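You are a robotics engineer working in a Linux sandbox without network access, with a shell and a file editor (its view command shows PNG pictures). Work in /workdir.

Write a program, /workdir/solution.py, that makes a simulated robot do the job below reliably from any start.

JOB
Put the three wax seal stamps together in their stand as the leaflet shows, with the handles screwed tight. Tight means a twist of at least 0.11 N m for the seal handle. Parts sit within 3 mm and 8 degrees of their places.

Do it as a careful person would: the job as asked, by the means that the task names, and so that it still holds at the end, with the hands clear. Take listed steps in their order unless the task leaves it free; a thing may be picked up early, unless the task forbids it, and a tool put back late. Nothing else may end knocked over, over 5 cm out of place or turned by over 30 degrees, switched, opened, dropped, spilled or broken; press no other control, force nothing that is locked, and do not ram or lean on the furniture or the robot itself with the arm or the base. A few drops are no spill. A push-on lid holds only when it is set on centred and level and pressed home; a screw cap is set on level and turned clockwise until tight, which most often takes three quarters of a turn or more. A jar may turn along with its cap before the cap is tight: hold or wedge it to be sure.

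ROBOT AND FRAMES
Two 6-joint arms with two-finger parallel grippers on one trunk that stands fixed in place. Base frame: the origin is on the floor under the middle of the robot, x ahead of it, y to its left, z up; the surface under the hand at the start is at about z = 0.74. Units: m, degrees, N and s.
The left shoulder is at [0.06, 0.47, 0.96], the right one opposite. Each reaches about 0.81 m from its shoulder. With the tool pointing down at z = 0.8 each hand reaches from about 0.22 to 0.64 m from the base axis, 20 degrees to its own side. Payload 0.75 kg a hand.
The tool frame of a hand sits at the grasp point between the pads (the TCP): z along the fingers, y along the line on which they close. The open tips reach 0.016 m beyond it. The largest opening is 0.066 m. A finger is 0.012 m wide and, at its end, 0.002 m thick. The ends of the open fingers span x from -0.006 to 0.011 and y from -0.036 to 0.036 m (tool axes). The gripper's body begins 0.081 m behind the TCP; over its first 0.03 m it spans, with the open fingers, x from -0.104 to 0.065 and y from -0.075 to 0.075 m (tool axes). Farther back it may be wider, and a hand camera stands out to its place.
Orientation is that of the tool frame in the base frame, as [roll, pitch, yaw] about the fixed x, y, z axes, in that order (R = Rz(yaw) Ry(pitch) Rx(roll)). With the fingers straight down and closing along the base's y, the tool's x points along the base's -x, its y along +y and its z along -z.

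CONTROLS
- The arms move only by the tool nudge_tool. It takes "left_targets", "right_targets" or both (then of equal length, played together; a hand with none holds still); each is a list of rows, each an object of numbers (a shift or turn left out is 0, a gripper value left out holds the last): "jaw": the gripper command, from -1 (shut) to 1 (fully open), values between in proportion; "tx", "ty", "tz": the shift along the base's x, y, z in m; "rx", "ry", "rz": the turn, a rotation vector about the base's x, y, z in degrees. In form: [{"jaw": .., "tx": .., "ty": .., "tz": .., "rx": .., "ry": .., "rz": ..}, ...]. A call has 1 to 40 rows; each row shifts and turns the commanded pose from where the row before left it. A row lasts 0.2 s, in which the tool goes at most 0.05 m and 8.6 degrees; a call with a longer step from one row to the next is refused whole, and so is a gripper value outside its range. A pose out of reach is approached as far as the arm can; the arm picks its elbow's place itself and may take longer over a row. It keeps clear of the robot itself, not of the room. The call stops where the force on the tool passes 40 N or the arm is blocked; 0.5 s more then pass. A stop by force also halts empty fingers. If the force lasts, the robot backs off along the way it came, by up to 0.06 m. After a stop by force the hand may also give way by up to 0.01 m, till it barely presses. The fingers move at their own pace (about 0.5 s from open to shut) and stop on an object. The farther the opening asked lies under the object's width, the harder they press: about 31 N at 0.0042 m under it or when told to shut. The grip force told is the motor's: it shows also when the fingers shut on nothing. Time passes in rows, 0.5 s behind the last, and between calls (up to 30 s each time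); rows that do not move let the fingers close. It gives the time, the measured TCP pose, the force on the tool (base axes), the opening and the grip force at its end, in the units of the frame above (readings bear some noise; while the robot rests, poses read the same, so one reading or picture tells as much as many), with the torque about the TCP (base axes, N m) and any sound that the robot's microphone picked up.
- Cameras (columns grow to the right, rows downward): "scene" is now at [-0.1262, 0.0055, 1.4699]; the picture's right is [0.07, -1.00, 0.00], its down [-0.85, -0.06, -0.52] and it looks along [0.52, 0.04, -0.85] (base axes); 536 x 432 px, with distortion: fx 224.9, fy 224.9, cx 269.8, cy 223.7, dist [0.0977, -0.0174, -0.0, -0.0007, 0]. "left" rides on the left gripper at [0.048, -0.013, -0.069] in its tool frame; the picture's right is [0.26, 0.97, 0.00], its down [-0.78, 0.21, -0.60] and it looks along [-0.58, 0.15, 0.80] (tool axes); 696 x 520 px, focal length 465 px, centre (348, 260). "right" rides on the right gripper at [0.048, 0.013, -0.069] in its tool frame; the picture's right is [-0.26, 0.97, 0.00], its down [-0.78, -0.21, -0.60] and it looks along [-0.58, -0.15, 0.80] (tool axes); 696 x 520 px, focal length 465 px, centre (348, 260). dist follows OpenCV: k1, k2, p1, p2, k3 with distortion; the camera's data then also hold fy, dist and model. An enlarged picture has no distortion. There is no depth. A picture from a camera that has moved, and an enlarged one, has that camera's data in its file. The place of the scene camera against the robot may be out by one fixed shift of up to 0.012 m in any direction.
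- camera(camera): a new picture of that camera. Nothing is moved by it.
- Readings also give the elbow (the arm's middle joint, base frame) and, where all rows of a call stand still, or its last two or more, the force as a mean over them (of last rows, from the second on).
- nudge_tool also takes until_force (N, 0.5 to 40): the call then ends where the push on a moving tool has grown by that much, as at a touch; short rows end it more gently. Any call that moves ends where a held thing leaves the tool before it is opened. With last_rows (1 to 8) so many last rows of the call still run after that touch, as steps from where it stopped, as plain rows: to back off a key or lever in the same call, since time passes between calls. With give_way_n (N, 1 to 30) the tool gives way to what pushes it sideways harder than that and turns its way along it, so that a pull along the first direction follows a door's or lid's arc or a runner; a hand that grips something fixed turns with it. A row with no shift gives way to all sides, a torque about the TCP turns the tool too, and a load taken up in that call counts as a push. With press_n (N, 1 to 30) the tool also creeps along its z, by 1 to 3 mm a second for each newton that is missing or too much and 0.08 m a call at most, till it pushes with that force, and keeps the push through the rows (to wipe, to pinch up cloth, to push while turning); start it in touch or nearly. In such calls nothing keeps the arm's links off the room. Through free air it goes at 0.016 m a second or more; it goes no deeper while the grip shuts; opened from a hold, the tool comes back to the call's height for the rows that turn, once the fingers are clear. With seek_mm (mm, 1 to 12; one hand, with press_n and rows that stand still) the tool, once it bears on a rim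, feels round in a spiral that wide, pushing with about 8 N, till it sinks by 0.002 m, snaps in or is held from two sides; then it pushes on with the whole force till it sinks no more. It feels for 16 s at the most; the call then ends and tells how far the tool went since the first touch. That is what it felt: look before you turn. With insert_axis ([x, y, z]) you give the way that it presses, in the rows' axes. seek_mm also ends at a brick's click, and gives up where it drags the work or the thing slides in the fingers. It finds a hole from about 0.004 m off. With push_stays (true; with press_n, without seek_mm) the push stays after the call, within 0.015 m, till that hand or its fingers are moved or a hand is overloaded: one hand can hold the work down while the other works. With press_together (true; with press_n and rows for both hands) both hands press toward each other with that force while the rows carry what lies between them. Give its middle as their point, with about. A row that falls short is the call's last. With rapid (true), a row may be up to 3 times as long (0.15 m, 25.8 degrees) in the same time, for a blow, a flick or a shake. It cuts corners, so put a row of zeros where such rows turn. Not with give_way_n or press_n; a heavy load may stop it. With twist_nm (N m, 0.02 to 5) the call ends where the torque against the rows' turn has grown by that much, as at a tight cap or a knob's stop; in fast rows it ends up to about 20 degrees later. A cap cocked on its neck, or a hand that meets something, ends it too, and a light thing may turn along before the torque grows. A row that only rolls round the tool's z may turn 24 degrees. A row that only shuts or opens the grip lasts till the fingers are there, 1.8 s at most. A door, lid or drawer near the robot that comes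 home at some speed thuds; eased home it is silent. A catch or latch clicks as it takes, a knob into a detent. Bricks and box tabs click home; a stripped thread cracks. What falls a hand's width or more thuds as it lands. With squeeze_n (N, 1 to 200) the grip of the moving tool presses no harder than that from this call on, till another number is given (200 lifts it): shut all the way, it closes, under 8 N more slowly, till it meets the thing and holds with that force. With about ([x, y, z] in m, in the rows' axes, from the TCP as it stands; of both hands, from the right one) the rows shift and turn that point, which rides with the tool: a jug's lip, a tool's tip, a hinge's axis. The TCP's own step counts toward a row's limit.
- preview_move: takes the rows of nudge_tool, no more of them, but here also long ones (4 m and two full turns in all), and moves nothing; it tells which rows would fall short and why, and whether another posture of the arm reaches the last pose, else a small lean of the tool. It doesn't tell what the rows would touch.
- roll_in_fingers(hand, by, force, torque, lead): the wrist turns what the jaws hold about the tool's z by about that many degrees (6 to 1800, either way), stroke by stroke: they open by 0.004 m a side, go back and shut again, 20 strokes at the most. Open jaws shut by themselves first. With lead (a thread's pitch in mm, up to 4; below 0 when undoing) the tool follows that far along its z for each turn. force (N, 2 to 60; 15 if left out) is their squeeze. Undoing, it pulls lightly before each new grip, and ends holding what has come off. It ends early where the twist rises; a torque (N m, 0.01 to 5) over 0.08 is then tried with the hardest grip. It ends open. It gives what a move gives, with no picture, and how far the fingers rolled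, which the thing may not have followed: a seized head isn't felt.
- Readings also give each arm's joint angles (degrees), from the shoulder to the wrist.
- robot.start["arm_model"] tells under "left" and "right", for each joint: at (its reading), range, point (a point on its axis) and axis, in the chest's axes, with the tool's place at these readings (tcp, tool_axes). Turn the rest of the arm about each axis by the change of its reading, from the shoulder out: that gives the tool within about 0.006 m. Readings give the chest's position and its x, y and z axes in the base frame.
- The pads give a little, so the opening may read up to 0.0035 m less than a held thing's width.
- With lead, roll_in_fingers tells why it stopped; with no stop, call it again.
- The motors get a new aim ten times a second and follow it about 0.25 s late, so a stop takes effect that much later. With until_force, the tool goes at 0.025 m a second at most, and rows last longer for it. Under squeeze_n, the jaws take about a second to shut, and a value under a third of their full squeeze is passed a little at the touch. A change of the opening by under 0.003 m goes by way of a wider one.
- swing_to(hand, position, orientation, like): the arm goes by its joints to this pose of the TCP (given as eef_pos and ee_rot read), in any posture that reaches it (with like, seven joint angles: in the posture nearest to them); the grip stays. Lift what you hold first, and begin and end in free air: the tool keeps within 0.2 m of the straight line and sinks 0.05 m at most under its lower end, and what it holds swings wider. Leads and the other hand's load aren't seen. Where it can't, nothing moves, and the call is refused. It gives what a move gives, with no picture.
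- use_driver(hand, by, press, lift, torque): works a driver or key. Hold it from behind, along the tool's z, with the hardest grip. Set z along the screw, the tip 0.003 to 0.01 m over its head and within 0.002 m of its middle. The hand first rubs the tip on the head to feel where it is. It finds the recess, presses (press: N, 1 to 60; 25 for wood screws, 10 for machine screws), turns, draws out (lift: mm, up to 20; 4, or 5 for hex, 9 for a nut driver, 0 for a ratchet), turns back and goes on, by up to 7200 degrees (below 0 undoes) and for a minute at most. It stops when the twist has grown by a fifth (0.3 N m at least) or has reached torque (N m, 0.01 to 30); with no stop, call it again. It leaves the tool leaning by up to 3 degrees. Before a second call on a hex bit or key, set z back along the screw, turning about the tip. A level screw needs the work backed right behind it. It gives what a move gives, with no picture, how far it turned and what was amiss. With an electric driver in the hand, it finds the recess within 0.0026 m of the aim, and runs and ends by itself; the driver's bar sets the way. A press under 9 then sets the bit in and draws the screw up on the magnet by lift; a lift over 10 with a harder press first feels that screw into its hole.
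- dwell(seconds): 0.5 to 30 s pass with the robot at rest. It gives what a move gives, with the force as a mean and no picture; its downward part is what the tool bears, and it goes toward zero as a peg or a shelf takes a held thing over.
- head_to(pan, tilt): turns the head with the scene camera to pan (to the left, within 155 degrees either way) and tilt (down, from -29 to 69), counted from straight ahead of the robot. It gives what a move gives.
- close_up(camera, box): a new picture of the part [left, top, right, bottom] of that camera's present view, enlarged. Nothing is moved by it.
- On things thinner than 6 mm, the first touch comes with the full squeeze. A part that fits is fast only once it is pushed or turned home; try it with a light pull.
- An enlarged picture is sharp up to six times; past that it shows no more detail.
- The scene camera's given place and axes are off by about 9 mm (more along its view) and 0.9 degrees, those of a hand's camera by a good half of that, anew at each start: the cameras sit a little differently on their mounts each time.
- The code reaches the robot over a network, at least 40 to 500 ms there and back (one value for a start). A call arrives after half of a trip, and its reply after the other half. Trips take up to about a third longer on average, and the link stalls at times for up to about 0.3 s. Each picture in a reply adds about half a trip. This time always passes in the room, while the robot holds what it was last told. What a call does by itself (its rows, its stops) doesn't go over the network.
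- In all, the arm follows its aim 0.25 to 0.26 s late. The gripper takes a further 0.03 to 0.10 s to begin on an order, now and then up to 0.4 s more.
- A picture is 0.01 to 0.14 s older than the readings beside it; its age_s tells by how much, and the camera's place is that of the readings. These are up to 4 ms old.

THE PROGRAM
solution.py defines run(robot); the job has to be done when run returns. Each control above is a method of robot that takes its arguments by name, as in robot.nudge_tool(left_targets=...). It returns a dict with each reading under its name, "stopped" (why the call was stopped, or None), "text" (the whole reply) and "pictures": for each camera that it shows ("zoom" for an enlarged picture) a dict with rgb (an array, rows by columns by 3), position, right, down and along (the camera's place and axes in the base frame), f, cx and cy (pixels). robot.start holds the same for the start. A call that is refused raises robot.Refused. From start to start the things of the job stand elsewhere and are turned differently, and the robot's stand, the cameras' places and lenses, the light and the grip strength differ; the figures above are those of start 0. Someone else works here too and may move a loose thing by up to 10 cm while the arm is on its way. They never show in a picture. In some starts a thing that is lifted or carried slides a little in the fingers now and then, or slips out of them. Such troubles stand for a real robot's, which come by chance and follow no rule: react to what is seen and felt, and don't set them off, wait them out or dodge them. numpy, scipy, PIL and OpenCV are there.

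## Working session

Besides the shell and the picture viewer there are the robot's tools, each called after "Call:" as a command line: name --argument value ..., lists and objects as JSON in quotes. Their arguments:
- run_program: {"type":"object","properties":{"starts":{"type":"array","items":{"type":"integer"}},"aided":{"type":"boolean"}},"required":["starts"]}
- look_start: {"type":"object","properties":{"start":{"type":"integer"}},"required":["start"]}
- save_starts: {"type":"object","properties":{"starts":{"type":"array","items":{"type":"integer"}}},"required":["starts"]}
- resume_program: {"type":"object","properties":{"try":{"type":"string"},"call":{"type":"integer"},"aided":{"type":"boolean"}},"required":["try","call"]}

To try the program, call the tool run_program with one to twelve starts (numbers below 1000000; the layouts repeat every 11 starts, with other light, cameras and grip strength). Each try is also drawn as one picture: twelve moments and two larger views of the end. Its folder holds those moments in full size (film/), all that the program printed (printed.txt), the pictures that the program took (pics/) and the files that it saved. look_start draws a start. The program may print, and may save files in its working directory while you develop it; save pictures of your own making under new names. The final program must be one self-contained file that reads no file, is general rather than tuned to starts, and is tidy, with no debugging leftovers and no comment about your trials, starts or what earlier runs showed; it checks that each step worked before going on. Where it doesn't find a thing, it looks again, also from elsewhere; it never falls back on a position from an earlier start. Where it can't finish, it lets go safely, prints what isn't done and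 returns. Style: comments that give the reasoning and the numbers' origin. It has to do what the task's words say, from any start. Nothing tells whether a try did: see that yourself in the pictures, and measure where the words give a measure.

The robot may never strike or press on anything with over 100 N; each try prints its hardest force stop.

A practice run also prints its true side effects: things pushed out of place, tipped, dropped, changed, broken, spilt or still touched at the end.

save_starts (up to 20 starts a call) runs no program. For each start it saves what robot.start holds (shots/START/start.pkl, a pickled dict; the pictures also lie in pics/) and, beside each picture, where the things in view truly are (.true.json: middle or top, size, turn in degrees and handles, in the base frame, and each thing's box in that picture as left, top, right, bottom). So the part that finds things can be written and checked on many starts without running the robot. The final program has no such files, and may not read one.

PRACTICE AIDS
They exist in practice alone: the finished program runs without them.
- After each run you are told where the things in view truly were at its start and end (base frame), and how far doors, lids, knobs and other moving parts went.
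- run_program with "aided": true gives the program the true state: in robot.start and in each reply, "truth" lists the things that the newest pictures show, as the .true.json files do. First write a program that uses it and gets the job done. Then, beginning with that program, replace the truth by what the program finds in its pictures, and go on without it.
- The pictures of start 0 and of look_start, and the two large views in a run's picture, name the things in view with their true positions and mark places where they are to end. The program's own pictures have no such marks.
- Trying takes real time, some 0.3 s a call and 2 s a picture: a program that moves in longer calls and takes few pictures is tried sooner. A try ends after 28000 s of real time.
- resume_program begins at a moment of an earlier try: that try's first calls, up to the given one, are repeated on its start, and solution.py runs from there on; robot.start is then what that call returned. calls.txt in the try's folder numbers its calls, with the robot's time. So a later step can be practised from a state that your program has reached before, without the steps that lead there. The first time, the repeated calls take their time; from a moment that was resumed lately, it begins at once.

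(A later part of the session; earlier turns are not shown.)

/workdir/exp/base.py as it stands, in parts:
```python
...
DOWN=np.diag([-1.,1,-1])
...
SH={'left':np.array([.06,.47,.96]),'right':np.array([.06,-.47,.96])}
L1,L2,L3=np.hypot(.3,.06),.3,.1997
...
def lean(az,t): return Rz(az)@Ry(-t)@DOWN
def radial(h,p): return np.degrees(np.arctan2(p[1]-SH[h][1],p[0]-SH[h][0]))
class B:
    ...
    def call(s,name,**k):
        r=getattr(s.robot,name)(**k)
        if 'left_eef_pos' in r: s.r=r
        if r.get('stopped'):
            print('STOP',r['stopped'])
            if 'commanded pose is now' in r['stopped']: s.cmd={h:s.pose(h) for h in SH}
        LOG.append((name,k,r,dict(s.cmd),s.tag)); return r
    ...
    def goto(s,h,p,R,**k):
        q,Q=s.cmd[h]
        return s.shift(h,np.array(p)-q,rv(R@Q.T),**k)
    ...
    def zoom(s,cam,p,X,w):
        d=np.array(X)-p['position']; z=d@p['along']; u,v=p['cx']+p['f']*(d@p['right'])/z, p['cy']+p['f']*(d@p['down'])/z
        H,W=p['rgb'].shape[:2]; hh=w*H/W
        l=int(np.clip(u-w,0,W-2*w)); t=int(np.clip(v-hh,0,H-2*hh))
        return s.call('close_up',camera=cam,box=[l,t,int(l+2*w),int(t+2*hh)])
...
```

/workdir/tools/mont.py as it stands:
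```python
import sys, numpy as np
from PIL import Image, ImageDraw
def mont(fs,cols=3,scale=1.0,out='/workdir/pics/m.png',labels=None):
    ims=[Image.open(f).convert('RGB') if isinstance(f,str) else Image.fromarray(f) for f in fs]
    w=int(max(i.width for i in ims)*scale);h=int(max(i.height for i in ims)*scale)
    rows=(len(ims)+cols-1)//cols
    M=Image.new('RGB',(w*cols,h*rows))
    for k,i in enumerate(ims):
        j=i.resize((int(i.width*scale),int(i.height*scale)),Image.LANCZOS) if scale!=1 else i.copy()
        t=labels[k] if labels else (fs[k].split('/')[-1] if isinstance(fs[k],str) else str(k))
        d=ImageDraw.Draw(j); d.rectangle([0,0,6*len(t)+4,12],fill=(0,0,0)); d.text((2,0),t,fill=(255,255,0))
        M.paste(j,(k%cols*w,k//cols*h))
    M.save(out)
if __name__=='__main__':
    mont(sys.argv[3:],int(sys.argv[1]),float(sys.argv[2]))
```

View /workdir/pics/m.png

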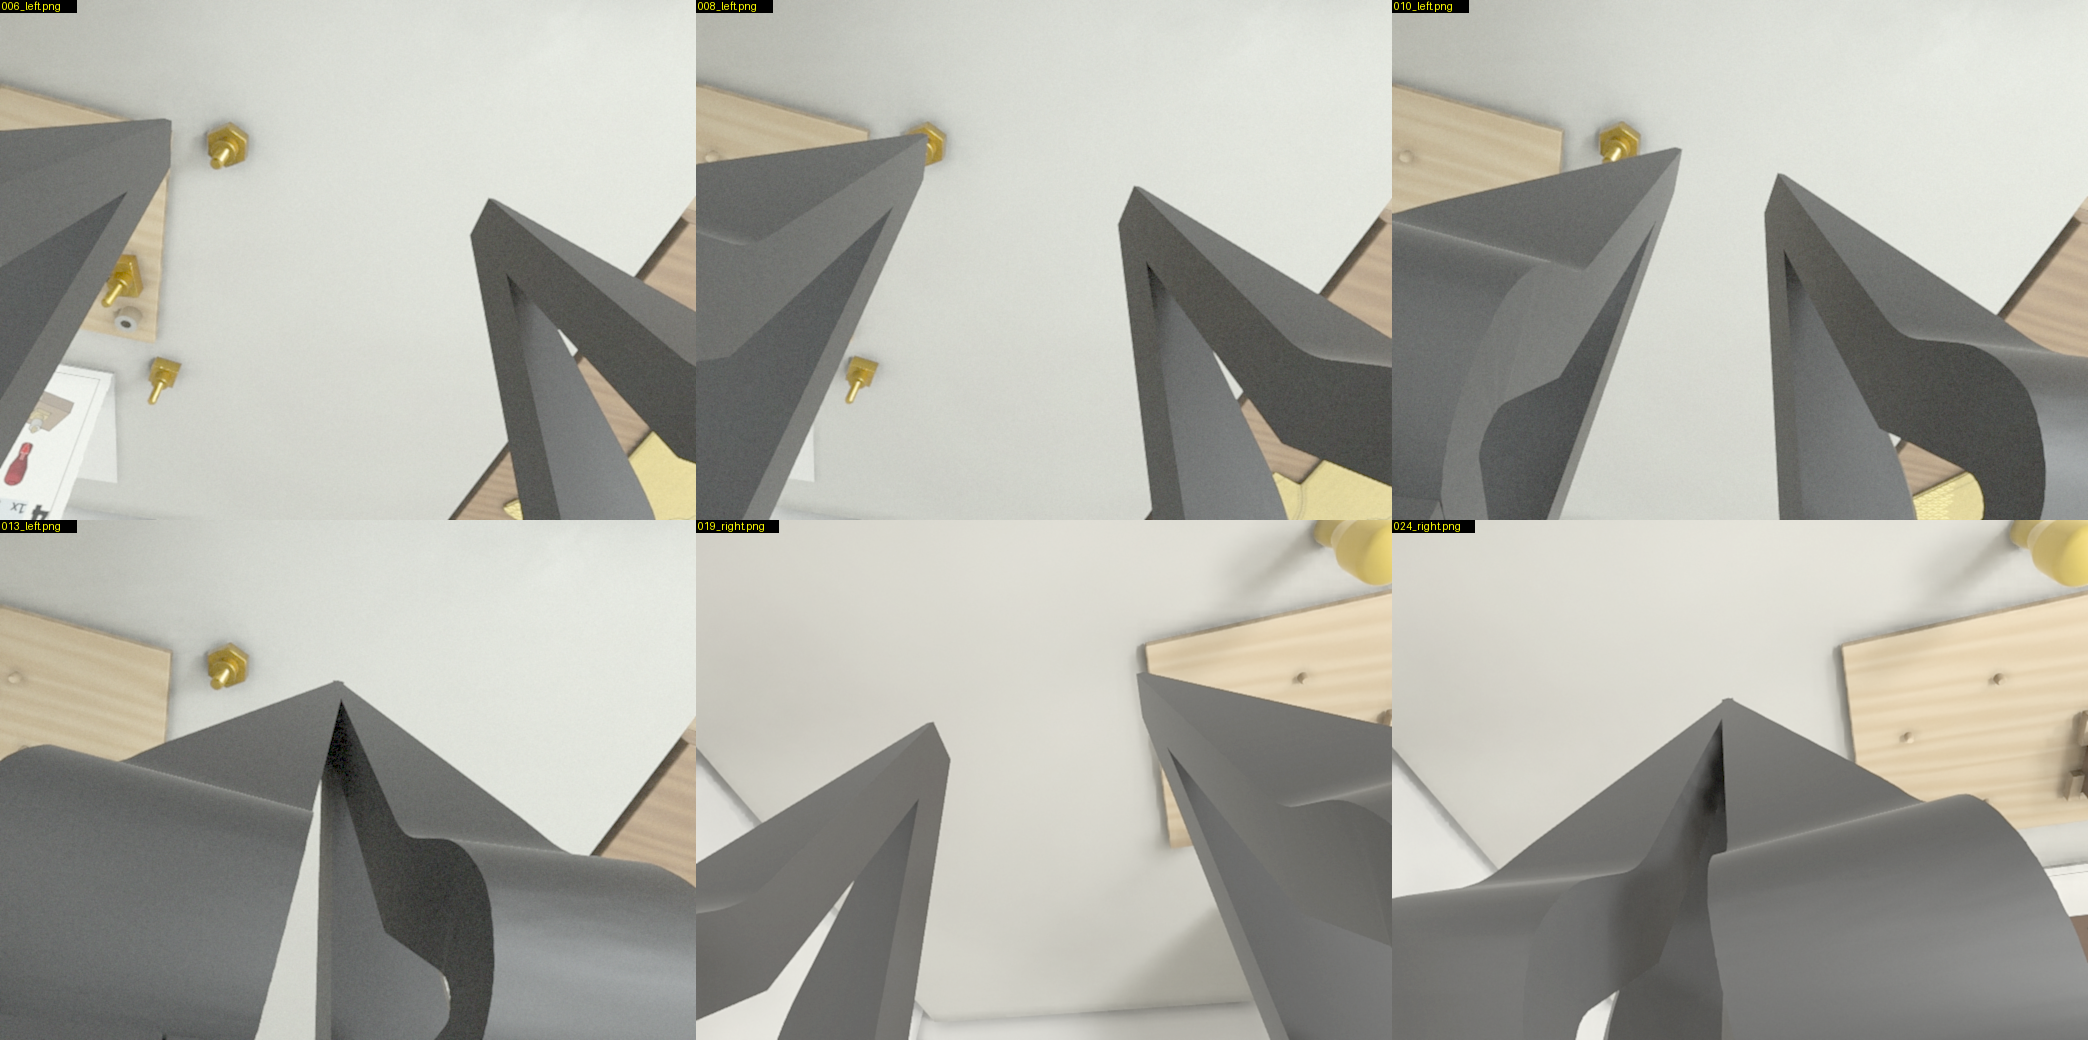

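```bash
cd /workdir; mkdir -p src; cat > src/a_geom.py <<'E'
import itertools

import cv2
import numpy as np
from scipy.spatial.transform import Rotation

MM = 0.001
DEG = np.pi / 180
UP = np.array([0.0, 0.0, 1.0])


# ---------------------------------------------------------------- poses (4x4 matrices)

def rot(vector):
    """Rotation matrix of a rotation vector (radians)."""
    return cv2.Rodrigues(np.asarray(vector, float))[0]


def rotvec(R):
    return Rotation.from_matrix(R[:3, :3]).as_rotvec()


def rx(a):
    c, s = np.cos(a), np.sin(a)
    return np.array([[1, 0, 0], [0, c, -s], [0, s, c]])


def ry(a):
    c, s = np.cos(a), np.sin(a)
    return np.array([[c, 0, s], [0, 1, 0], [-s, 0, c]])


def rz(a):
    c, s = np.cos(a), np.sin(a)
    return np.array([[c, -s, 0], [s, c, 0], [0, 0, 1]])


def pose(R=np.eye(3), p=(0, 0, 0)):
    T = np.eye(4)
    T[:3, :3], T[:3, 3] = R, p
    return T


def inv(T):
    return pose(T[:3, :3].T, -T[:3, :3].T @ T[:3, 3])


def apply(T, points):
    return np.asarray(points) @ T[:3, :3].T + T[:3, 3]


def shifted(T, d):
    return pose(T[:3, :3], T[:3, 3] + d)


def nudged(T, d):
    """T shifted by d[:3] and turned about its own origin by d[3:], both in the outer frame."""
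    return pose(rot(d[3:]) @ T[:3, :3], T[:3, 3] + d[:3])


def change(T, T0):
    """The d for which nudged(T0, d) is T."""
    return np.r_[T[:3, 3] - T0[:3, 3], rotvec(T[:3, :3] @ T0[:3, :3].T)]


def wrap(a, period=2 * np.pi):
    return (a + period / 2) % period - period / 2


def unit(v):
    return v / (np.linalg.norm(v, axis=-1, keepdims=True) + 1e-12)


def norm(v):
    return float(np.linalg.norm(v))


def heading(v):
    return float(np.arctan2(v[1], v[0]))


def lean_of(T):
    """Angle between a pose's z axis and the vertical."""
    return float(np.arccos(np.clip(T[2, 2], -1, 1)))


# ---------------------------------------------------------------- shapes

def circle(radius, n=32):
    a = 2 * np.pi * np.arange(n) / n
    return radius * np.c_[np.cos(a), np.sin(a)]


def rectangle(length, width):
    return np.array([[1, -1], [1, 1], [-1, 1], [-1, -1]]) * [length / 2, width / 2]


def ring(polygon, z):
    return np.c_[polygon, np.full(len(polygon), z)]


class Shape:
    """A body made of convex blocks, with lines drawn on them; it tells which edges an eye sees."""

    def __init__(self):
        self.points = np.zeros((0, 3))
        self.planes = np.zeros((0, 4))      # outward normal and offset of each face
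        self.edges = np.zeros((0, 4), int)  # two points, two faces
        self.crease = np.zeros(0, bool)     # seen also where it isn't on the outline
        self.owner = np.zeros(0, int)       # the block that an edge belongs to
        self.mouth = np.zeros(0, int)       # the opening that it is seen through, or -1
        self.blocks, self.mouths = [], []

    def _add(self, points, edges, crease, mouth=-1):
        edges = np.array(edges) + [len(self.points), len(self.points), 0, 0]
        self.points = np.vstack([self.points, points])
        self.edges = np.vstack([self.edges, edges])
        self.crease = np.r_[self.crease, crease].astype(bool)
        self.owner = np.r_[self.owner, np.full(len(edges), len(self.blocks) - 1)]
        self.mouth = np.r_[self.mouth, np.full(len(edges), mouth)]

    def block(self, rings, creases=True):
        """Adds the convex skin over rings of equally many points, given counter-clockwise from below up."""
        rings = np.array(rings)
        m, n = rings.shape[:2]
        after = np.roll(rings, -1, axis=1)
        normals = unit(np.cross(after[1:] - rings[:-1], rings[1:] - after[:-1])).reshape(-1, 3)
        ends = [sign * unit(np.cross(rings[k], after[k]).sum(0)) for k, sign in ((0, -1), (-1, 1))]
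        normals = np.vstack([normals, ends])
        offsets = np.sum(normals * np.vstack([rings[:-1].reshape(-1, 3), rings[0, 0], rings[-1, 0]]), 1)
        first, bottom, top = len(self.planes), (m - 1) * n, (m - 1) * n + 1
        edges = []
        for k, i in itertools.product(range(m), range(n)):
            edges.append((k * n + i, k * n + (i + 1) % n,
                          (k - 1) * n + i if k else bottom, k * n + i if k < m - 1 else top))
            if k < m - 1:
                edges.append((k * n + i, (k + 1) * n + i, k * n + (i - 1) % n, k * n + i))
        edges = np.array(edges)
        sharp = np.sum(normals[edges[:, 2]] * normals[edges[:, 3]], 1) < np.cos(40 * DEG)
        self.planes = np.vstack([self.planes, np.c_[normals, offsets]])
        self.blocks.append((slice(first, len(self.planes)), slice(len(self.points), len(self.points) + m * n)))
        self._add(rings.reshape(-1, 3), edges + [0, 0, first, first], sharp & creases)
        return self

    def turned(self, profile, creases=True):
        """Adds a round block from (radius, height) pairs in mm."""
        return self.block([ring(circle(r * MM), z * MM) for r, z in profile], creases)

    def mark(self, loop, normal, through=None):
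        """Draws a closed line on the last block's face with that normal, or sunk behind the opening `through`."""
        faces = self.blocks[-1][0]
        face = faces.start + int(np.argmax(self.planes[faces, :3] @ normal))
        n = len(loop)
        if through is not None:
            self.mouths.append(through)
        self._add(loop, [(i, (i + 1) % n, face, face) for i in range(n)], np.ones(n),
                  -1 if through is None else len(self.mouths) - 1)
        return self

    def hides(self, points, eye, owner=None):
        """Which of the points lie behind a block, other than their own, as seen from the eye."""
        hidden = np.zeros(len(points), bool)
        for k, (faces, _) in enumerate(self.blocks):
            normals, offsets = self.planes[faces, :3], self.planes[faces, 3]
            here = points @ normals.T - offsets + 0.05 * MM
            there = normals @ eye - offsets
            cross = here / np.where(np.abs(here - there) < 1e-12, 1e-12, here - there)
            enter = np.where(here > 0, np.where(there > 0, 2.0, cross), 0.0).max(1)
            leave = np.where((here <= 0) & (there > 0), cross, 1.0).min(1)
            hidden |= (enter < leave) & (True if owner is None else owner != k)
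        return hidden

    def seen_edges(self, eye, step):
        """Points about every `step` along the edges in sight: edge numbers and fractions along them."""
        front = self.planes[:, :3] @ eye > self.planes[:, 3]
        a, b = front[self.edges[:, 2]], front[self.edges[:, 3]]
        ids = np.flatnonzero((a != b) | (a & self.crease))
        start, end = self.points[self.edges[ids, 0]], self.points[self.edges[ids, 1]]
        length = np.linalg.norm(np.cross(end - start, unit(start - eye)), axis=1) + 1e-9
        total = np.cumsum(length)
        s = np.arange(step / 2, total[-1], step)
        k = np.searchsorted(total, s)
        ids, along = ids[k], 1 - (total[k] - s) / length[k]
        points = start[k] + along[:, None] * (end[k] - start[k])
        keep = ~self.hides(points, eye, self.owner[ids])
        for number, mouth in enumerate(self.mouths):
            i = np.flatnonzero(self.mouth[ids] == number)
            t = (mouth[0, 2] - points[i, 2]) / (eye[2] - points[i, 2])
            at = (points[i] + t[:, None] * (eye - points[i]))[:, None, :2] - mouth[:, :2]
            side = (np.roll(mouth, -1, 0) - mouth)[:, :2]
            keep[i] &= (side[:, 0] * at[..., 1] - side[:, 1] * at[..., 0] > 0).all(1)
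        return ids[keep], along[keep]

    def on_edges(self, ids, along):
        """The points and directions that seen_edges names."""
        start, end = self.points[self.edges[ids, 0]], self.points[self.edges[ids, 1]]
        return start + along[:, None] * (end - start), unit(end - start)
E
cat > src/b_view.py <<'E'


# ---------------------------------------------------------------- fitting shapes to pictures

class View:
    """One picture with its colour gradients. Poses that it is given are in the camera's frame."""

    def __init__(self, picture):
        self.rgb = np.ascontiguousarray(picture["rgb"][..., :3])
        self.height, self.width = self.rgb.shape[:2]
        self.f = picture["f"]
        self.centre = np.array([picture["cx"], picture["cy"]]) - 0.5   # to array indices
        axes = np.array([picture["right"], picture["down"], picture["along"]]).T
        self.told = pose(Rotation.from_matrix(axes).as_matrix(), picture["position"])
        # Logarithms make an edge on the dark stand count like one on the bright board. The two
        # colour channels are blind to shadows, so they weigh more.
        r, g, b = np.moveaxis(np.log(self.rgb.astype(np.float32) + 24), 2, 0)
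        self.tone = np.dstack([cv2.GaussianBlur((r + 2 * g + b) / 4, (0, 0), 1.0),
                               cv2.GaussianBlur(1.5 * (r - g), (0, 0), 1.4),
                               cv2.GaussianBlur(1.2 * ((r + g) / 2 - b), (0, 0), 1.4)])
        self.gx = cv2.Scharr(self.tone, -1, 1, 0) / 32
        self.gy = cv2.Scharr(self.tone, -1, 0, 1) / 32
        # An edge has to stand out from the grain, which the median gradient measures.
        grain = np.median(np.sqrt((self.gx[::4, ::4] ** 2 + self.gy[::4, ::4] ** 2).sum(2)))
        self.faint = max(0.008, 2.0 * float(grain))
        self.free = np.ones((self.height, self.width), np.uint8)
        self.free[:2] = self.free[-2:] = self.free[:, :2] = self.free[:, -2:] = 0
        self._maps = {}

    def project(self, points):
        return self.centre + self.f * points[..., :2] / np.maximum(points[..., 2:], 1e-3)

    def ray(self, pixel):
        return unit(np.r_[(np.asarray(pixel) - self.centre) / self.f, 1])

    def silhouette(self, shape, T, grow=0):
        mask = np.zeros((self.height, self.width), np.uint8)
        for _, points in shape.blocks:
            points = apply(T, shape.points[points])
            if points[:, 2].min() > 2 * MM:
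                hull = cv2.convexHull(np.clip(self.project(points), -3e4, 3e4).astype(np.float32))
                cv2.fillConvexPoly(mask, np.round(hull * 4).astype(np.int32), 1, shift=2)
        if grow:
            kernel = cv2.getStructuringElement(cv2.MORPH_ELLIPSE, (2 * abs(grow) + 1,) * 2)
            mask = (cv2.dilate if grow > 0 else cv2.erode)(mask, kernel)
        return mask > 0

    def is_free(self, pixels):
        u, v = np.round(pixels).astype(int).T
        inside = (u >= 0) & (u < self.width) & (v >= 0) & (v < self.height)
        return inside & (self.free[v.clip(0, self.height - 1), u.clip(0, self.width - 1)] > 0)

    def outline(self, shape, T, others=(), spacing=3.0, clip=True):
        """The shape's edges in sight: points in space, pixels, and the edges' normals in the picture."""
        eye = inv(T)[:3, 3]
        ids, along = shape.seen_edges(eye, spacing * max(norm(eye), 0.08) / self.f)
        points, tangents = shape.on_edges(ids, along)
        points, tangents = apply(T, points), tangents @ T[:3, :3].T
        pixels = self.project(points)
        keep = np.flatnonzero((points[:, 2] > 0.015) & (self.is_free(pixels) if clip else True))
        for other, where in others:
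            back = inv(where)
            keep = keep[~other.hides(apply(back, points[keep]), back[:3, 3])]
        points, pixels = points[keep], pixels[keep]
        way = unit(self.project(points + 1e-4 * tangents[keep]) - pixels)
        self.sampled = ids[keep], along[keep]
        return points, pixels, np.c_[way[:, 1], -way[:, 0]]

    def find_edges(self, pixels, normals, reach):
        """Along each normal: the offsets tried, and the strength (0 to 1) of the edges found at them."""
        s = np.arange(-np.ceil(reach) - 1, np.ceil(reach) + 1.1, 0.5 if reach < 6 else 1.0)
        at = (pixels[:, None] + s[:, None] * normals[:, None]).astype(np.float32)
        gx, gy = (cv2.remap(g, at, None, cv2.INTER_LINEAR) for g in (self.gx, self.gy))
        nx, ny = normals[:, 0, None, None], normals[:, 1, None, None]
        across = np.linalg.norm(nx * gx + ny * gy, axis=2)
        clean = np.maximum(across - 1.5 * np.linalg.norm(ny * gx - nx * gy, axis=2), 0)[:, 1:-1]
        before, here, after = across[:, :-2], across[:, 1:-1], across[:, 2:]
        peak = (here > before) & (here >= after) & (cv2.remap(self.free, at, None, cv2.INTER_NEAREST)[:, 1:-1] > 0)
        bend = np.minimum(before - 2 * here + after, -1e-9)
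        offsets = s[1:-1] + (s[1] - s[0]) * np.clip(0.5 * (before - after) / bend, -0.5, 0.5)
        return offsets, np.where(peak, clean ** 2 / (clean ** 2 + self.faint ** 2) * (1 + clean / (clean + 0.05)) / 2, 0)

    def match(self, pixels, normals, reach):
        """For each point the offset of its likeliest edge, and a weight that fades with that offset."""
        offsets, strength = self.find_edges(pixels, normals, 2 * reach)
        worth = strength * np.exp(-0.5 * (offsets / reach) ** 2)
        best = np.arange(len(pixels)), worth.argmax(1)
        return offsets[best], worth[best]

    def jacobian(self, points, normals, origin):
        """Pixels that edge points move along their normals, by shift and by turn about the origin."""
        z = points[:, 2:]
        by_shift = self.f / z * np.c_[normals, -np.sum(normals * points[:, :2], 1, keepdims=True) / z]
        return np.c_[by_shift, np.cross(points - origin, by_shift)]

    def edge_maps(self, blur):
        """For twelve directions, how well each pixel passes for an edge with that normal."""
        if blur not in self._maps:
            xx, xy, yy = (self.gx ** 2).sum(2), (self.gx * self.gy).sum(2), (self.gy ** 2).sum(2)
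            kernel = cv2.getStructuringElement(cv2.MORPH_ELLIPSE, (2 * blur + 1,) * 2)
            maps = []
            for a in np.arange(12) * np.pi / 12:
                across = np.maximum(np.cos(a) ** 2 * xx + np.sin(2 * a) * xy + np.sin(a) ** 2 * yy, 0)
                clean = np.maximum(np.sqrt(across) - 1.5 * np.sqrt(np.maximum(xx + yy - across, 0)), 0)
                clean = (clean ** 2 / (clean ** 2 + (1.5 * self.faint) ** 2)).astype(np.float32)
                wide = (cv2.dilate(clean, kernel) + cv2.GaussianBlur(clean, (0, 0), 0.7)) / 2
                maps.append(np.where(self.free > 0, wide, np.float32(UNSEEN)))
            self._maps[blur] = np.pad(maps, ((0, 0), (PAD, PAD), (PAD, PAD)), constant_values=UNSEEN)
        return self._maps[blur]

    def slide(self, shape, T, reach, others=(), blur=2, most=160):
        """Slides the shape's outline over the picture by up to `reach` pixels: best score, and its pose."""
        points, pixels, normals = self.outline(shape, T, others, clip=False)
        reach = int(min(reach, PAD // 2))
        near = (np.abs(pixels - [self.width / 2, self.height / 2])
                < np.array([self.width, self.height]) / 2 + reach - 2).all(1)
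        if near.sum() < 8:
            return 0.0, T
        take = np.flatnonzero(near)
        take = take[np.linspace(0, len(take) - 1, min(most, len(take))).astype(int)]
        maps = self.edge_maps(blur)
        bins = np.round(np.arctan2(normals[take, 1], normals[take, 0]) * 12 / np.pi).astype(int) % 12
        total = np.zeros((2 * reach + 1,) * 2, np.float32)
        for k, (u, v) in zip(bins, np.round(pixels[take]).astype(int) + PAD - reach):
            total += maps[k, v:v + 2 * reach + 1, u:u + 2 * reach + 1]
        _, score, _, best = cv2.minMaxLoc(total)
        middle = pixels[take].mean(0)
        swing = rot(np.cross(self.ray(middle), self.ray(middle + best - reach)))
        return score / len(take), pose(swing) @ T


UNSEEN = 0.15   # what a hidden stretch of outline scores: about as much as chance gives one in sight
PAD = 240


class Fit:
    """A shape's pose as fitted to edges, with what the edges tell of it and how many were found."""

    def __init__(self, T, information, support, count):
        self.T, self.information, self.support, self.count = T, information, support, count


def fit_pose(views, shape, T, prior, reaches=(6, 4, 3, 2, 1.5, 1.2, 1.2), others=(), expected=None):
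    """Pulls a shape onto the edges of one or more views from the same place.

    `prior` is the information (6x6) that holds the pose near `expected`; `reaches` are in pixels.
    """
    expected = T if expected is None else expected
    information, support, count = np.zeros((6, 6)), 0.0, 0
    for reach in reaches:
        rows = []
        for view in views:
            points, pixels, normals = view.outline(shape, T, others)
            if len(points) >= 8:
                offsets, weights = view.match(pixels, normals, reach)
                # Neighbouring points err alike, and bevels blur an edge by about 0.1 mm: a point
                # is worth much less than its own sharpness suggests.
                error = np.hypot(0.35, 0.1 * MM * view.f / points[:, 2]) * 4 * max(1, reach / 2)
                rows.append(np.c_[view.jacobian(points, normals, T[:3, 3]), offsets, weights, error])
        if not rows:
            return Fit(T, np.zeros((6, 6)), 0.0, 0)
        rows = np.vstack(rows)
        J, offsets, weights, error = rows[:, :6], rows[:, 6], rows[:, 7], rows[:, 8]
        step = np.zeros(6)
        for _ in range(3):
            w = weights / error ** 2 / (1 + ((offsets - J @ step) / (0.6 * reach)) ** 2)
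            information = J.T @ (w[:, None] * J)
            step = np.linalg.solve(information + prior, J.T @ (w * offsets) - prior @ change(T, expected))
        T = nudged(T, step)
        support, count = float(np.mean(weights)), len(weights)
    return Fit(T, information, support, count)


def spread(shift, turn):
    """Information of a pose known to within that shift and turn."""
    return np.diag(1 / np.r_[np.broadcast_to(shift, 3), np.broadcast_to(turn, 3)] ** 2)
E
cat > tools/dev.py <<'E'
import sys, glob, pickle, json
sys.path.insert(0,'/workdir/tools')
from mont import mont
import numpy as np
np.set_printoptions(suppress=True,linewidth=200,precision=2)
for _f in sorted(glob.glob('/workdir/src/*.py')): exec(compile(open(_f).read(),_f,'exec'))
def draw(view,items,gamma=0.7,scale=1,crop=None):
    im=(255*(view.rgb/255.)**gamma).astype(np.uint8)
    if scale!=1: im=cv2.resize(im,None,fx=scale,fy=scale,interpolation=cv2.INTER_CUBIC)
    cols=[(0,255,0),(255,0,255),(0,200,255),(255,0,0),(0,0,255)]
    allp=[]
    for k,(sh,T) in enumerate(items):
        _,px,_=view.outline(sh,T,[o for j,o in enumerate(items) if j!=k],spacing=4/scale)
        allp.append(px)
        for u,v in ((px+.5)*scale-.5).round().astype(int): im[max(v,0):v+1,max(u,0):u+2]=cols[k%5]
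    if crop and len(allp[0]):
        c=((allp[0].min(0)+allp[0].max(0))/2*scale).astype(int)
        im=cv2.getRectSubPix(im,(crop,crop),(float(c[0]),float(c[1])))
    return im
def loadpic(path):
    from PIL import Image
    p=json.load(open(path.replace('.png','.json'))); p['rgb']=np.array(Image.open(path).convert('RGB')); return p
E
cat > exp/e4.py <<'E'
def main(b):
    b.call('head_to',pan=0,tilt=48)
    b.goto('right',[0.30,-0.40,0.98],DOWN,hold=3)
    b.goto('left',[0.30,0.40,0.98],DOWN,hold=3)
    T={}
    b.tag='scene'
    r=b.call('camera',camera='scene'); p=r['pictures']['scene']
    for t in r['truth']: T.setdefault(t['name'],[]).append(np.array(t['centre']))
    for x in (0.36,0.60):
        for y in (0.28,0.03,-0.22): b.zoom('scene',p,[x,y,0.76],47)
    S=T['seal stand'][0]
    for h,sg in (('left',1),('right',-1)):
        b.tag='stand'
        b.goto(h,[0.38,sg*0.2,0.95],DOWN)
        for dx,dy,z,az,t in ((-.12,.08,.93,0,0),(-.10,.10,.88,-25,0),(-.07,.14,.87,-60,0),(-.09,.05,.86,-40,20),(-.05,.05,.85,-10,30),(-.05,.08,.85,-75,25),(-.04,.04,.84,-45,35),(-.03,.09,.84,-40,15),(-.06,.0,.85,-45,40),(-.02,.06,.845,-80,45),(-.06,.03,.85,-10,45)):
            p=np.array([S[0]+dx,S[1]+sg*dy,z]); R=lean(sg*az,t)
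            if np.linalg.norm(p-L3*R[:,2]-SH[h])>0.592: print('skip',h,dx,dy); continue
            b.goto(h,p,R,hold=4); b.call('camera',camera=h)
        b.goto(h,[0.38,sg*0.2,0.95],DOWN)
        b.tag='part'
        for name,Xs in T.items():
            for X in Xs:
                if 'stand' in name or 'board' in name or 'leaflet' in name or X[1]*sg<0 or np.linalg.norm((X-SH[h])[:2])>0.56: continue
                az=radial(h,X)
                for da,t,back in ((0,0,0.06),(30,30,0.05)):
                    R=lean(az+da*sg,t); p=X+[0,0,0.02]-back*R[:,2]; p[2]=max(p[2],0.83)
                    if da==0: b.goto(h,np.r_[p[:2],0.92],R)
                    b.goto(h,p,R,hold=4)
                    b.tag='part '+name+' '+str(X.tolist())
                    pic=b.call('camera',camera=h)['pictures'][h]
                    b.zoom(h,pic,X,190 if 'handle' in name else 130)
                b.goto(h,np.r_[p[:2],0.93],lean(az,0))
        b.goto(h,[0.30,sg*0.40,0.98],DOWN)
E
cat exp/base.py exp/e4.py > solution.py
```

```text
(no output)
```

Call:
run_program --starts '[7,12,9]' --aided true

```text
start 7: the program crashed; ended at 13 s after 10 calls; force stops 0; side effects: none; picture: runs/007_start7/film.png
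truly, at the start (base frame, m): square seal die middle [0.652, 0.246, 0.761], turned -9.0 degrees; seal collar middle [0.584, 0.215, 0.755], turned -1.0 degrees; hexagonal seal die middle [0.413, 0.273, 0.761], turned 66.0 degrees; seal collar middle [0.343, 0.131, 0.746], turned 43.0 degrees; oblong seal die middle [0.539, 0.211, 0.77], turned 12.0 degrees; seal collar middle [0.417, -0.053, 0.755], turned -97.0 degrees; seal handle middle [0.593, -0.246, 0.785], turned -30.0 degrees; seal handle middle [0.345, -0.007, 0.776], turned -125.0 degrees; seal handle middle [0.371, -0.184, 0.776], turned -176.0 degrees; seal project board middle [0.515, -0.03, 0.748], turned -90.0 degrees; seal stand middle [0.54, -0.03, 0.76], turned -90.0 degrees
truly, at the end (base frame, m): square seal die middle [0.652, 0.246, 0.761], turned -9.0 degrees; seal collar middle [0.584, 0.215, 0.755], turned -1.0 degrees; hexagonal seal die middle [0.413, 0.273, 0.761], turned 66.0 degrees; seal collar middle [0.343, 0.131, 0.746], turned 43.0 degrees; oblong seal die middle [0.539, 0.211, 0.77], turned 12.0 degrees; seal collar middle [0.417, -0.053, 0.755], turned -97.0 degrees; seal handle middle [0.593, -0.246, 0.785], turned -30.0 degrees; seal handle middle [0.345, -0.007, 0.776], turned -125.0 degrees; seal handle middle [0.371, -0.184, 0.776], turned -176.0 degrees
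Traceback (most recent call last):
  File "solution.py", line 59, in run
    try: main(B(robot))
         ~~~~^^^^^^^^^^
  File "solution.py", line 71, in main
    S=T['seal stand'][0]
      ~^^^^^^^^^^^^^^
KeyError: 'seal stand'

start 12: the program crashed; ended at 9 s after 10 calls; force stops 0; side effects: none; picture: runs/007_start12/film.png
truly, at the start (base frame, m): square seal die middle [0.374, -0.067, 0.761], turned -110.0 degrees; seal collar middle [0.667, 0.317, 0.746], turned -123.0 degrees; hexagonal seal die middle [0.602, 0.198, 0.77], turned 109.0 degrees; seal collar middle [0.478, 0.22, 0.755], turned 77.0 degrees; oblong seal die middle [0.365, 0.316, 0.761], turned 23.0 degrees; seal collar middle [0.622, -0.273, 0.746], turned 40.0 degrees; seal handle middle [0.598, -0.212, 0.785], turned -34.0 degrees; seal handle middle [0.373, 0.188, 0.776], turned -17.0 degrees; seal handle middle [0.52, -0.136, 0.785], turned 78.0 degrees; seal stand middle [0.54, 0.02, 0.76], turned -90.0 degrees; seal project board middle [0.515, 0.02, 0.748], turned -90.0 degrees; wax seal leaflet middle [0.786, 0.017, 0.873], turned -80.0 degrees
truly, at the end (base frame, m): square seal die middle [0.374, -0.067, 0.761], turned -110.0 degrees; seal collar middle [0.667, 0.317, 0.746], turned -123.0 degrees; hexagonal seal die middle [0.602, 0.198, 0.77], turned 109.0 degrees; seal collar middle [0.478, 0.22, 0.755], turned 77.0 degrees; oblong seal die middle [0.365, 0.316, 0.761], turned 23.0 degrees; seal collar middle [0.622, -0.273, 0.746], turned 40.0 degrees; seal handle middle [0.598, -0.212, 0.785], turned -34.0 degrees; seal handle middle [0.373, 0.188, 0.776], turned -17.0 degrees; seal handle middle [0.52, -0.136, 0.785], turned 78.0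 degrees
Traceback (most recent call last):
  File "solution.py", line 59, in run
    try: main(B(robot))
         ~~~~^^^^^^^^^^
  File "solution.py", line 71, in main
    S=T['seal stand'][0]
      ~^^^^^^^^^^^^^^
KeyError: 'seal stand'

start 9: the program crashed; ended at 8 s after 10 calls; force stops 0; side effects: none; picture: runs/007_start9/film.png
truly, at the start (base frame, m): square seal die middle [0.422, 0.182, 0.77], turned 87.0 degrees; seal collar middle [0.626, 0.276, 0.748], turned -92.0 degrees; hexagonal seal die middle [0.57, -0.204, 0.77], turned -84.0 degrees; seal collar middle [0.519, 0.284, 0.755], turned -56.0 degrees; oblong seal die middle [0.498, 0.226, 0.77], turned -77.0 degrees; seal collar middle [0.641, -0.131, 0.746], turned 112.0 degrees; seal handle middle [0.336, 0.004, 0.776], turned 31.0 degrees; seal handle middle [0.365, 0.231, 0.776], turned -146.0 degrees; seal handle middle [0.367, -0.19, 0.776], turned -23.0 degrees; seal project board middle [0.515, 0.02, 0.748], turned -90.0 degrees; seal stand middle [0.54, 0.02, 0.76], turned -90.0 degrees
truly, at the end (base frame, m): square seal die middle [0.422, 0.182, 0.77], turned 87.0 degrees; seal collar middle [0.626, 0.276, 0.748], turned -92.0 degrees; hexagonal seal die middle [0.57, -0.204, 0.77], turned -84.0 degrees; seal collar middle [0.519, 0.284, 0.755], turned -56.0 degrees; oblong seal die middle [0.498, 0.226, 0.77], turned -77.0 degrees; seal collar middle [0.641, -0.131, 0.746], turned 112.0 degrees; seal handle middle [0.336, 0.004, 0.776], turned 31.0 degrees; seal handle middle [0.365, 0.231, 0.776], turned -146.0 degrees; seal handle middle [0.367, -0.19, 0.776], turned -23.0 degrees
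Traceback (most recent call last):
  File "solution.py", line 59, in run
    try: main(B(robot))
         ~~~~^^^^^^^^^^
  File "solution.py", line 71, in main
    S=T['seal stand'][0]
      ~^^^^^^^^^^^^^^
KeyError: 'seal stand'
```

```bash
cd /workdir
python3 - <<'E'
s=open('/workdir/exp/e4.py').read()
s=s.replace("    S=T['seal stand'][0]\n","    S=np.array([0.54,-0.03 if abs(T['square seal die'][0][0]-.652)<.01 else 0.02,0.76])\n")
s=s.replace("    for x in (0.36,0.60):\n        for y in (0.28,0.03,-0.22): b.zoom('scene',p,[x,y,0.76],47)\n","")
open('/workdir/exp/e4.py','w').write(s)
E
cat exp/base.py exp/e4.py > solution.py; python3 tools/mont.py 3 1 runs/007_start9/pics/*zoom.png
```

```text
(no output)
```

View /workdir/pics/m.png

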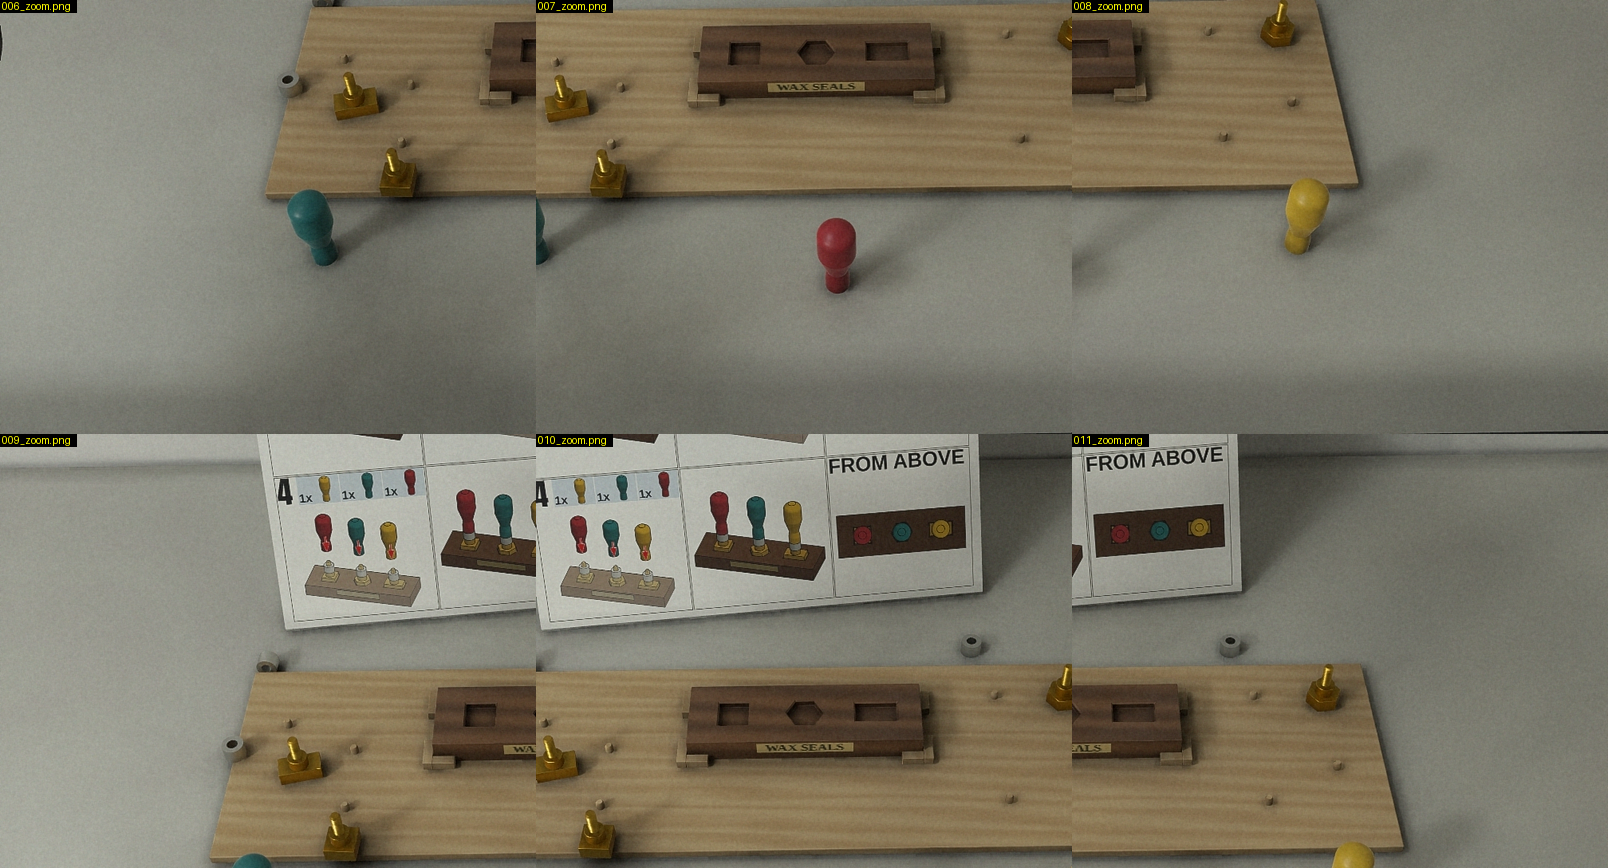

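Call:
run_program --starts '[7,12,9]' --aided true

```text
start 7: the program ran to its end; ended at 175 s after 102 calls; force stops 0; side effects: none; picture: runs/008_start7/film.png
truly, at the start (base frame, m): square seal die middle [0.652, 0.246, 0.761], turned -9.0 degrees; seal collar middle [0.584, 0.215, 0.755], turned -1.0 degrees; hexagonal seal die middle [0.413, 0.273, 0.761], turned 66.0 degrees; seal collar middle [0.343, 0.131, 0.746], turned 43.0 degrees; oblong seal die middle [0.539, 0.211, 0.77], turned 12.0 degrees; seal collar middle [0.417, -0.053, 0.755], turned -97.0 degrees; seal handle middle [0.593, -0.246, 0.785], turned -30.0 degrees; seal handle middle [0.345, -0.007, 0.776], turned -125.0 degrees; seal handle middle [0.371, -0.184, 0.776], turned -176.0 degrees; seal project board middle [0.515, -0.03, 0.748], turned -90.0 degrees; seal stand middle [0.54, -0.03, 0.76], turned -90.0 degrees
truly, at the end (base frame, m): square seal die middle [0.652, 0.246, 0.761], turned -9.0 degrees; seal collar middle [0.584, 0.215, 0.755], turned -1.0 degrees; hexagonal seal die middle [0.413, 0.273, 0.761], turned 66.0 degrees; seal collar middle [0.343, 0.131, 0.746], turned 43.0 degrees; oblong seal die middle [0.539, 0.211, 0.77], turned 12.0 degrees; seal collar middle [0.417, -0.053, 0.755], turned -97.0 degrees; seal handle middle [0.593, -0.246, 0.785], turned -30.0 degrees; seal handle middle [0.345, -0.007, 0.776], turned -125.0 degrees; seal handle middle [0.371, -0.184, 0.776], turned -176.0 degrees

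start 12: the program ran to its end; ended at 125 s after 86 calls; force stops 0; side effects: none; picture: runs/008_start12/film.png
truly, at the start (base frame, m): square seal die middle [0.374, -0.067, 0.761], turned -110.0 degrees; seal collar middle [0.667, 0.317, 0.746], turned -123.0 degrees; hexagonal seal die middle [0.602, 0.198, 0.77], turned 109.0 degrees; seal collar middle [0.478, 0.22, 0.755], turned 77.0 degrees; oblong seal die middle [0.365, 0.316, 0.761], turned 23.0 degrees; seal collar middle [0.622, -0.273, 0.746], turned 40.0 degrees; seal handle middle [0.598, -0.212, 0.785], turned -34.0 degrees; seal handle middle [0.373, 0.188, 0.776], turned -17.0 degrees; seal handle middle [0.52, -0.136, 0.785], turned 78.0 degrees; seal stand middle [0.54, 0.02, 0.76], turned -90.0 degrees; seal project board middle [0.515, 0.02, 0.748], turned -90.0 degrees; wax seal leaflet middle [0.786, 0.017, 0.873], turned -80.0 degrees
truly, at the end (base frame, m): square seal die middle [0.374, -0.067, 0.761], turned -110.0 degrees; seal collar middle [0.667, 0.317, 0.746], turned -123.0 degrees; hexagonal seal die middle [0.602, 0.198, 0.77], turned 109.0 degrees; seal collar middle [0.478, 0.22, 0.755], turned 77.0 degrees; oblong seal die middle [0.365, 0.316, 0.761], turned 23.0 degrees; seal collar middle [0.622, -0.273, 0.746], turned 40.0 degrees; seal handle middle [0.598, -0.212, 0.785], turned -34.0 degrees; seal handle middle [0.373, 0.188, 0.776], turned -17.0 degrees; seal handle middle [0.52, -0.136, 0.785], turned 78.0 degrees

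start 9: the program ran to its end; ended at 133 s after 102 calls; force stops 0; side effects: none; picture: runs/008_start9/film.png
truly, at the start (base frame, m): square seal die middle [0.422, 0.182, 0.77], turned 87.0 degrees; seal collar middle [0.626, 0.276, 0.748], turned -92.0 degrees; hexagonal seal die middle [0.57, -0.204, 0.77], turned -84.0 degrees; seal collar middle [0.519, 0.284, 0.755], turned -56.0 degrees; oblong seal die middle [0.498, 0.226, 0.77], turned -77.0 degrees; seal collar middle [0.641, -0.131, 0.746], turned 112.0 degrees; seal handle middle [0.336, 0.004, 0.776], turned 31.0 degrees; seal handle middle [0.365, 0.231, 0.776], turned -146.0 degrees; seal handle middle [0.367, -0.19, 0.776], turned -23.0 degrees; seal project board middle [0.515, 0.02, 0.748], turned -90.0 degrees; seal stand middle [0.54, 0.02, 0.76], turned -90.0 degrees
truly, at the end (base frame, m): square seal die middle [0.422, 0.182, 0.77], turned 87.0 degrees; seal collar middle [0.626, 0.276, 0.748], turned -92.0 degrees; hexagonal seal die middle [0.57, -0.204, 0.77], turned -84.0 degrees; seal collar middle [0.519, 0.284, 0.755], turned -56.0 degrees; oblong seal die middle [0.498, 0.226, 0.77], turned -77.0 degrees; seal handle middle [0.336, 0.004, 0.776], turned 31.0 degrees; seal handle middle [0.365, 0.231, 0.776], turned -146.0 degrees; seal handle middle [0.367, -0.19, 0.776], turned -23.0 degrees
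```

```bash
cd /workdir
cat > tools/geo.py <<'E'
from dev import *
def hexagon(af): return circle(af/np.sqrt(3),6)
def grow(poly,d):
    side=unit(np.roll(poly,-1,0)-poly); n=np.c_[side[:,1],-side[:,0]]; m=np.roll(n,1,0)
    return poly+d*(n+m)/(1+np.sum(n*m,1))[:,None]
PS=dict(L=196,W=64,H=22,pitch=60,sq=25,hx=27,ol=35,ow=20,lead=1.5,leadz=2,depth=7,labw=84,lab0=4,lab1=18,px=0)
def stand(P):
    P={k:v*MM for k,v in P.items()}
    s=Shape().block([ring(rectangle(P['W'],P['L']),z) for z in (0,P['H'])])
    for poly,y in ((rectangle(P['sq'],P['sq']),P['pitch']),(hexagon(P['hx'])@rz(np.pi/2)[:2,:2].T,0),(rectangle(P['ow'],P['ol']),-P['pitch'])):
        poly=poly+[P['px'],y]; m=ring(grow(poly,P['lead']),P['H']); t=ring(poly,P['H']-P['leadz'])
        s.mark(m,UP); s.mark(t,UP,m); s.mark(ring(poly,P['H']-P['depth']),UP,t)
    x=-P['W']/2-.0002; w=P['labw']/2
    s.mark(np.array([[x,w,P['lab0']],[x,-w,P['lab0']],[x,-w,P['lab1']],[x,w,P['lab1']]]),np.array([-1,0,0]))
    return s
def board(): return Shape().block([ring(rectangle(.2,.53),z) for z in (0,.009)])
def mask_dark(v):
    g=cv2.GaussianBlur(v.rgb.astype(np.float32),(0,0),2)
    m=((g.max(2)<75)&(g[...,0]<g[...,2]*1.25+3)).astype(np.uint8)
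    m=cv2.morphologyEx(m,cv2.MORPH_OPEN,np.ones((7,7)))
    v.free[cv2.dilate(m,np.ones((11,11)))>0]=0
def coarse(v,sh,T,reach=70,rots=(-4,-2,0,2,4),scales=(0.93,1,1.07)):
    best=(0,T)
    for a in rots:
        for s in scales:
            T1=pose(rz(a*DEG))@T; T1[2,3]*=s
            best=max(best,v.slide(sh,T1,reach,blur=3),key=lambda x:x[0])
    return best
def shapefit(obs,make,P,free,iters=4,reach=2.5,prior=None,sig=3.):
    # obs: list of [view,T,key]
    P=dict(P); P0=dict(P)
    for it in range(iters):
        H=np.eye(len(free))/sig**2; g=-np.array([P[k]-P0[k] for k in free])/sig**2
        for o in obs:
            v,T,key=o[:3]; sh=make(P,key)
            f=fit_pose([v],sh,T,spread(.02,.1),reaches=(reach*1.5,reach,reach)); T=o[1]=f.T
            pts,px,n=v.outline(sh,T); ids,al=v.sampled
            off,w=v.match(px,n,reach); J=v.jacobian(pts,n,T[:3,3]); Js=[]
            for k in free:
                Q=dict(P);Q[k]+=.01
                Js.append(np.sum((v.project(apply(T,make(Q,key).on_edges(ids,al)[0]))-px)*n,1)/.01)
            A=np.c_[J,np.array(Js).T]; w=w/(np.hypot(.35,.1*MM*v.f/pts[:,2])*4)**2
            HH=A.T@(w[:,None]*A); gg=A.T@(w*off); K=HH[6:,:6]@np.linalg.inv(HH[:6,:6]+spread(.02,.1))
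            H+=HH[6:,6:]-K@HH[:6,6:]; g+=gg[6:]-K@gg[:6]
        d=np.linalg.solve(H,g)
        for k,x in zip(free,d): P[k]+=x
    print({k:(round(float(P[k]),2),round(float(s),2)) for k,s in zip(free,np.sqrt(np.diag(np.linalg.inv(H))))})
    return P
E
cat > tools/g1.py <<'E'
from geo import *
obs=[];meta=[]
sh=stand(PS)
for run,S in (('008_start7',[.54,-.03,.749]),('008_start12',[.54,.02,.749]),('008_start9',[.54,.02,.749])):
    for name,k,r,cmd,tag in pickle.load(open(f'/workdir/runs/{run}/log.pkl','rb')):
        if name=='camera' and tag=='stand':
            h=k['camera']; v=View(r['pictures'][h]); mask_dark(v)
            T0=inv(v.told)@pose(p=S)
            s,T=coarse(v,sh,T0)
            f=fit_pose([v],sh,T,spread(.02,.08),reaches=(10,8,6,4,3,2,2,1.5))
            cam=pose(p=S)@inv(f.T); d=change(cam,v.told)
            print(run,h,'%.2f %.2f %d'%(s,f.support,f.count),d[:3]*1000,d[3:]/DEG)
            obs.append([v,f.T,None,f.support]); meta.append((run,h,S))
pickle.dump((obs,meta),open('/tmp/standobs.pkl','wb'))
mont([draw(o[0],[(sh,o[1])]) for o in obs[:12]],4,0.7)
E
cd tools; time python3 g1.py
```

```text
bash:  1811 Killed                     python3 g1.py

real	0m16.724s
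user	0m7.677s
sys	0m5.378s
```

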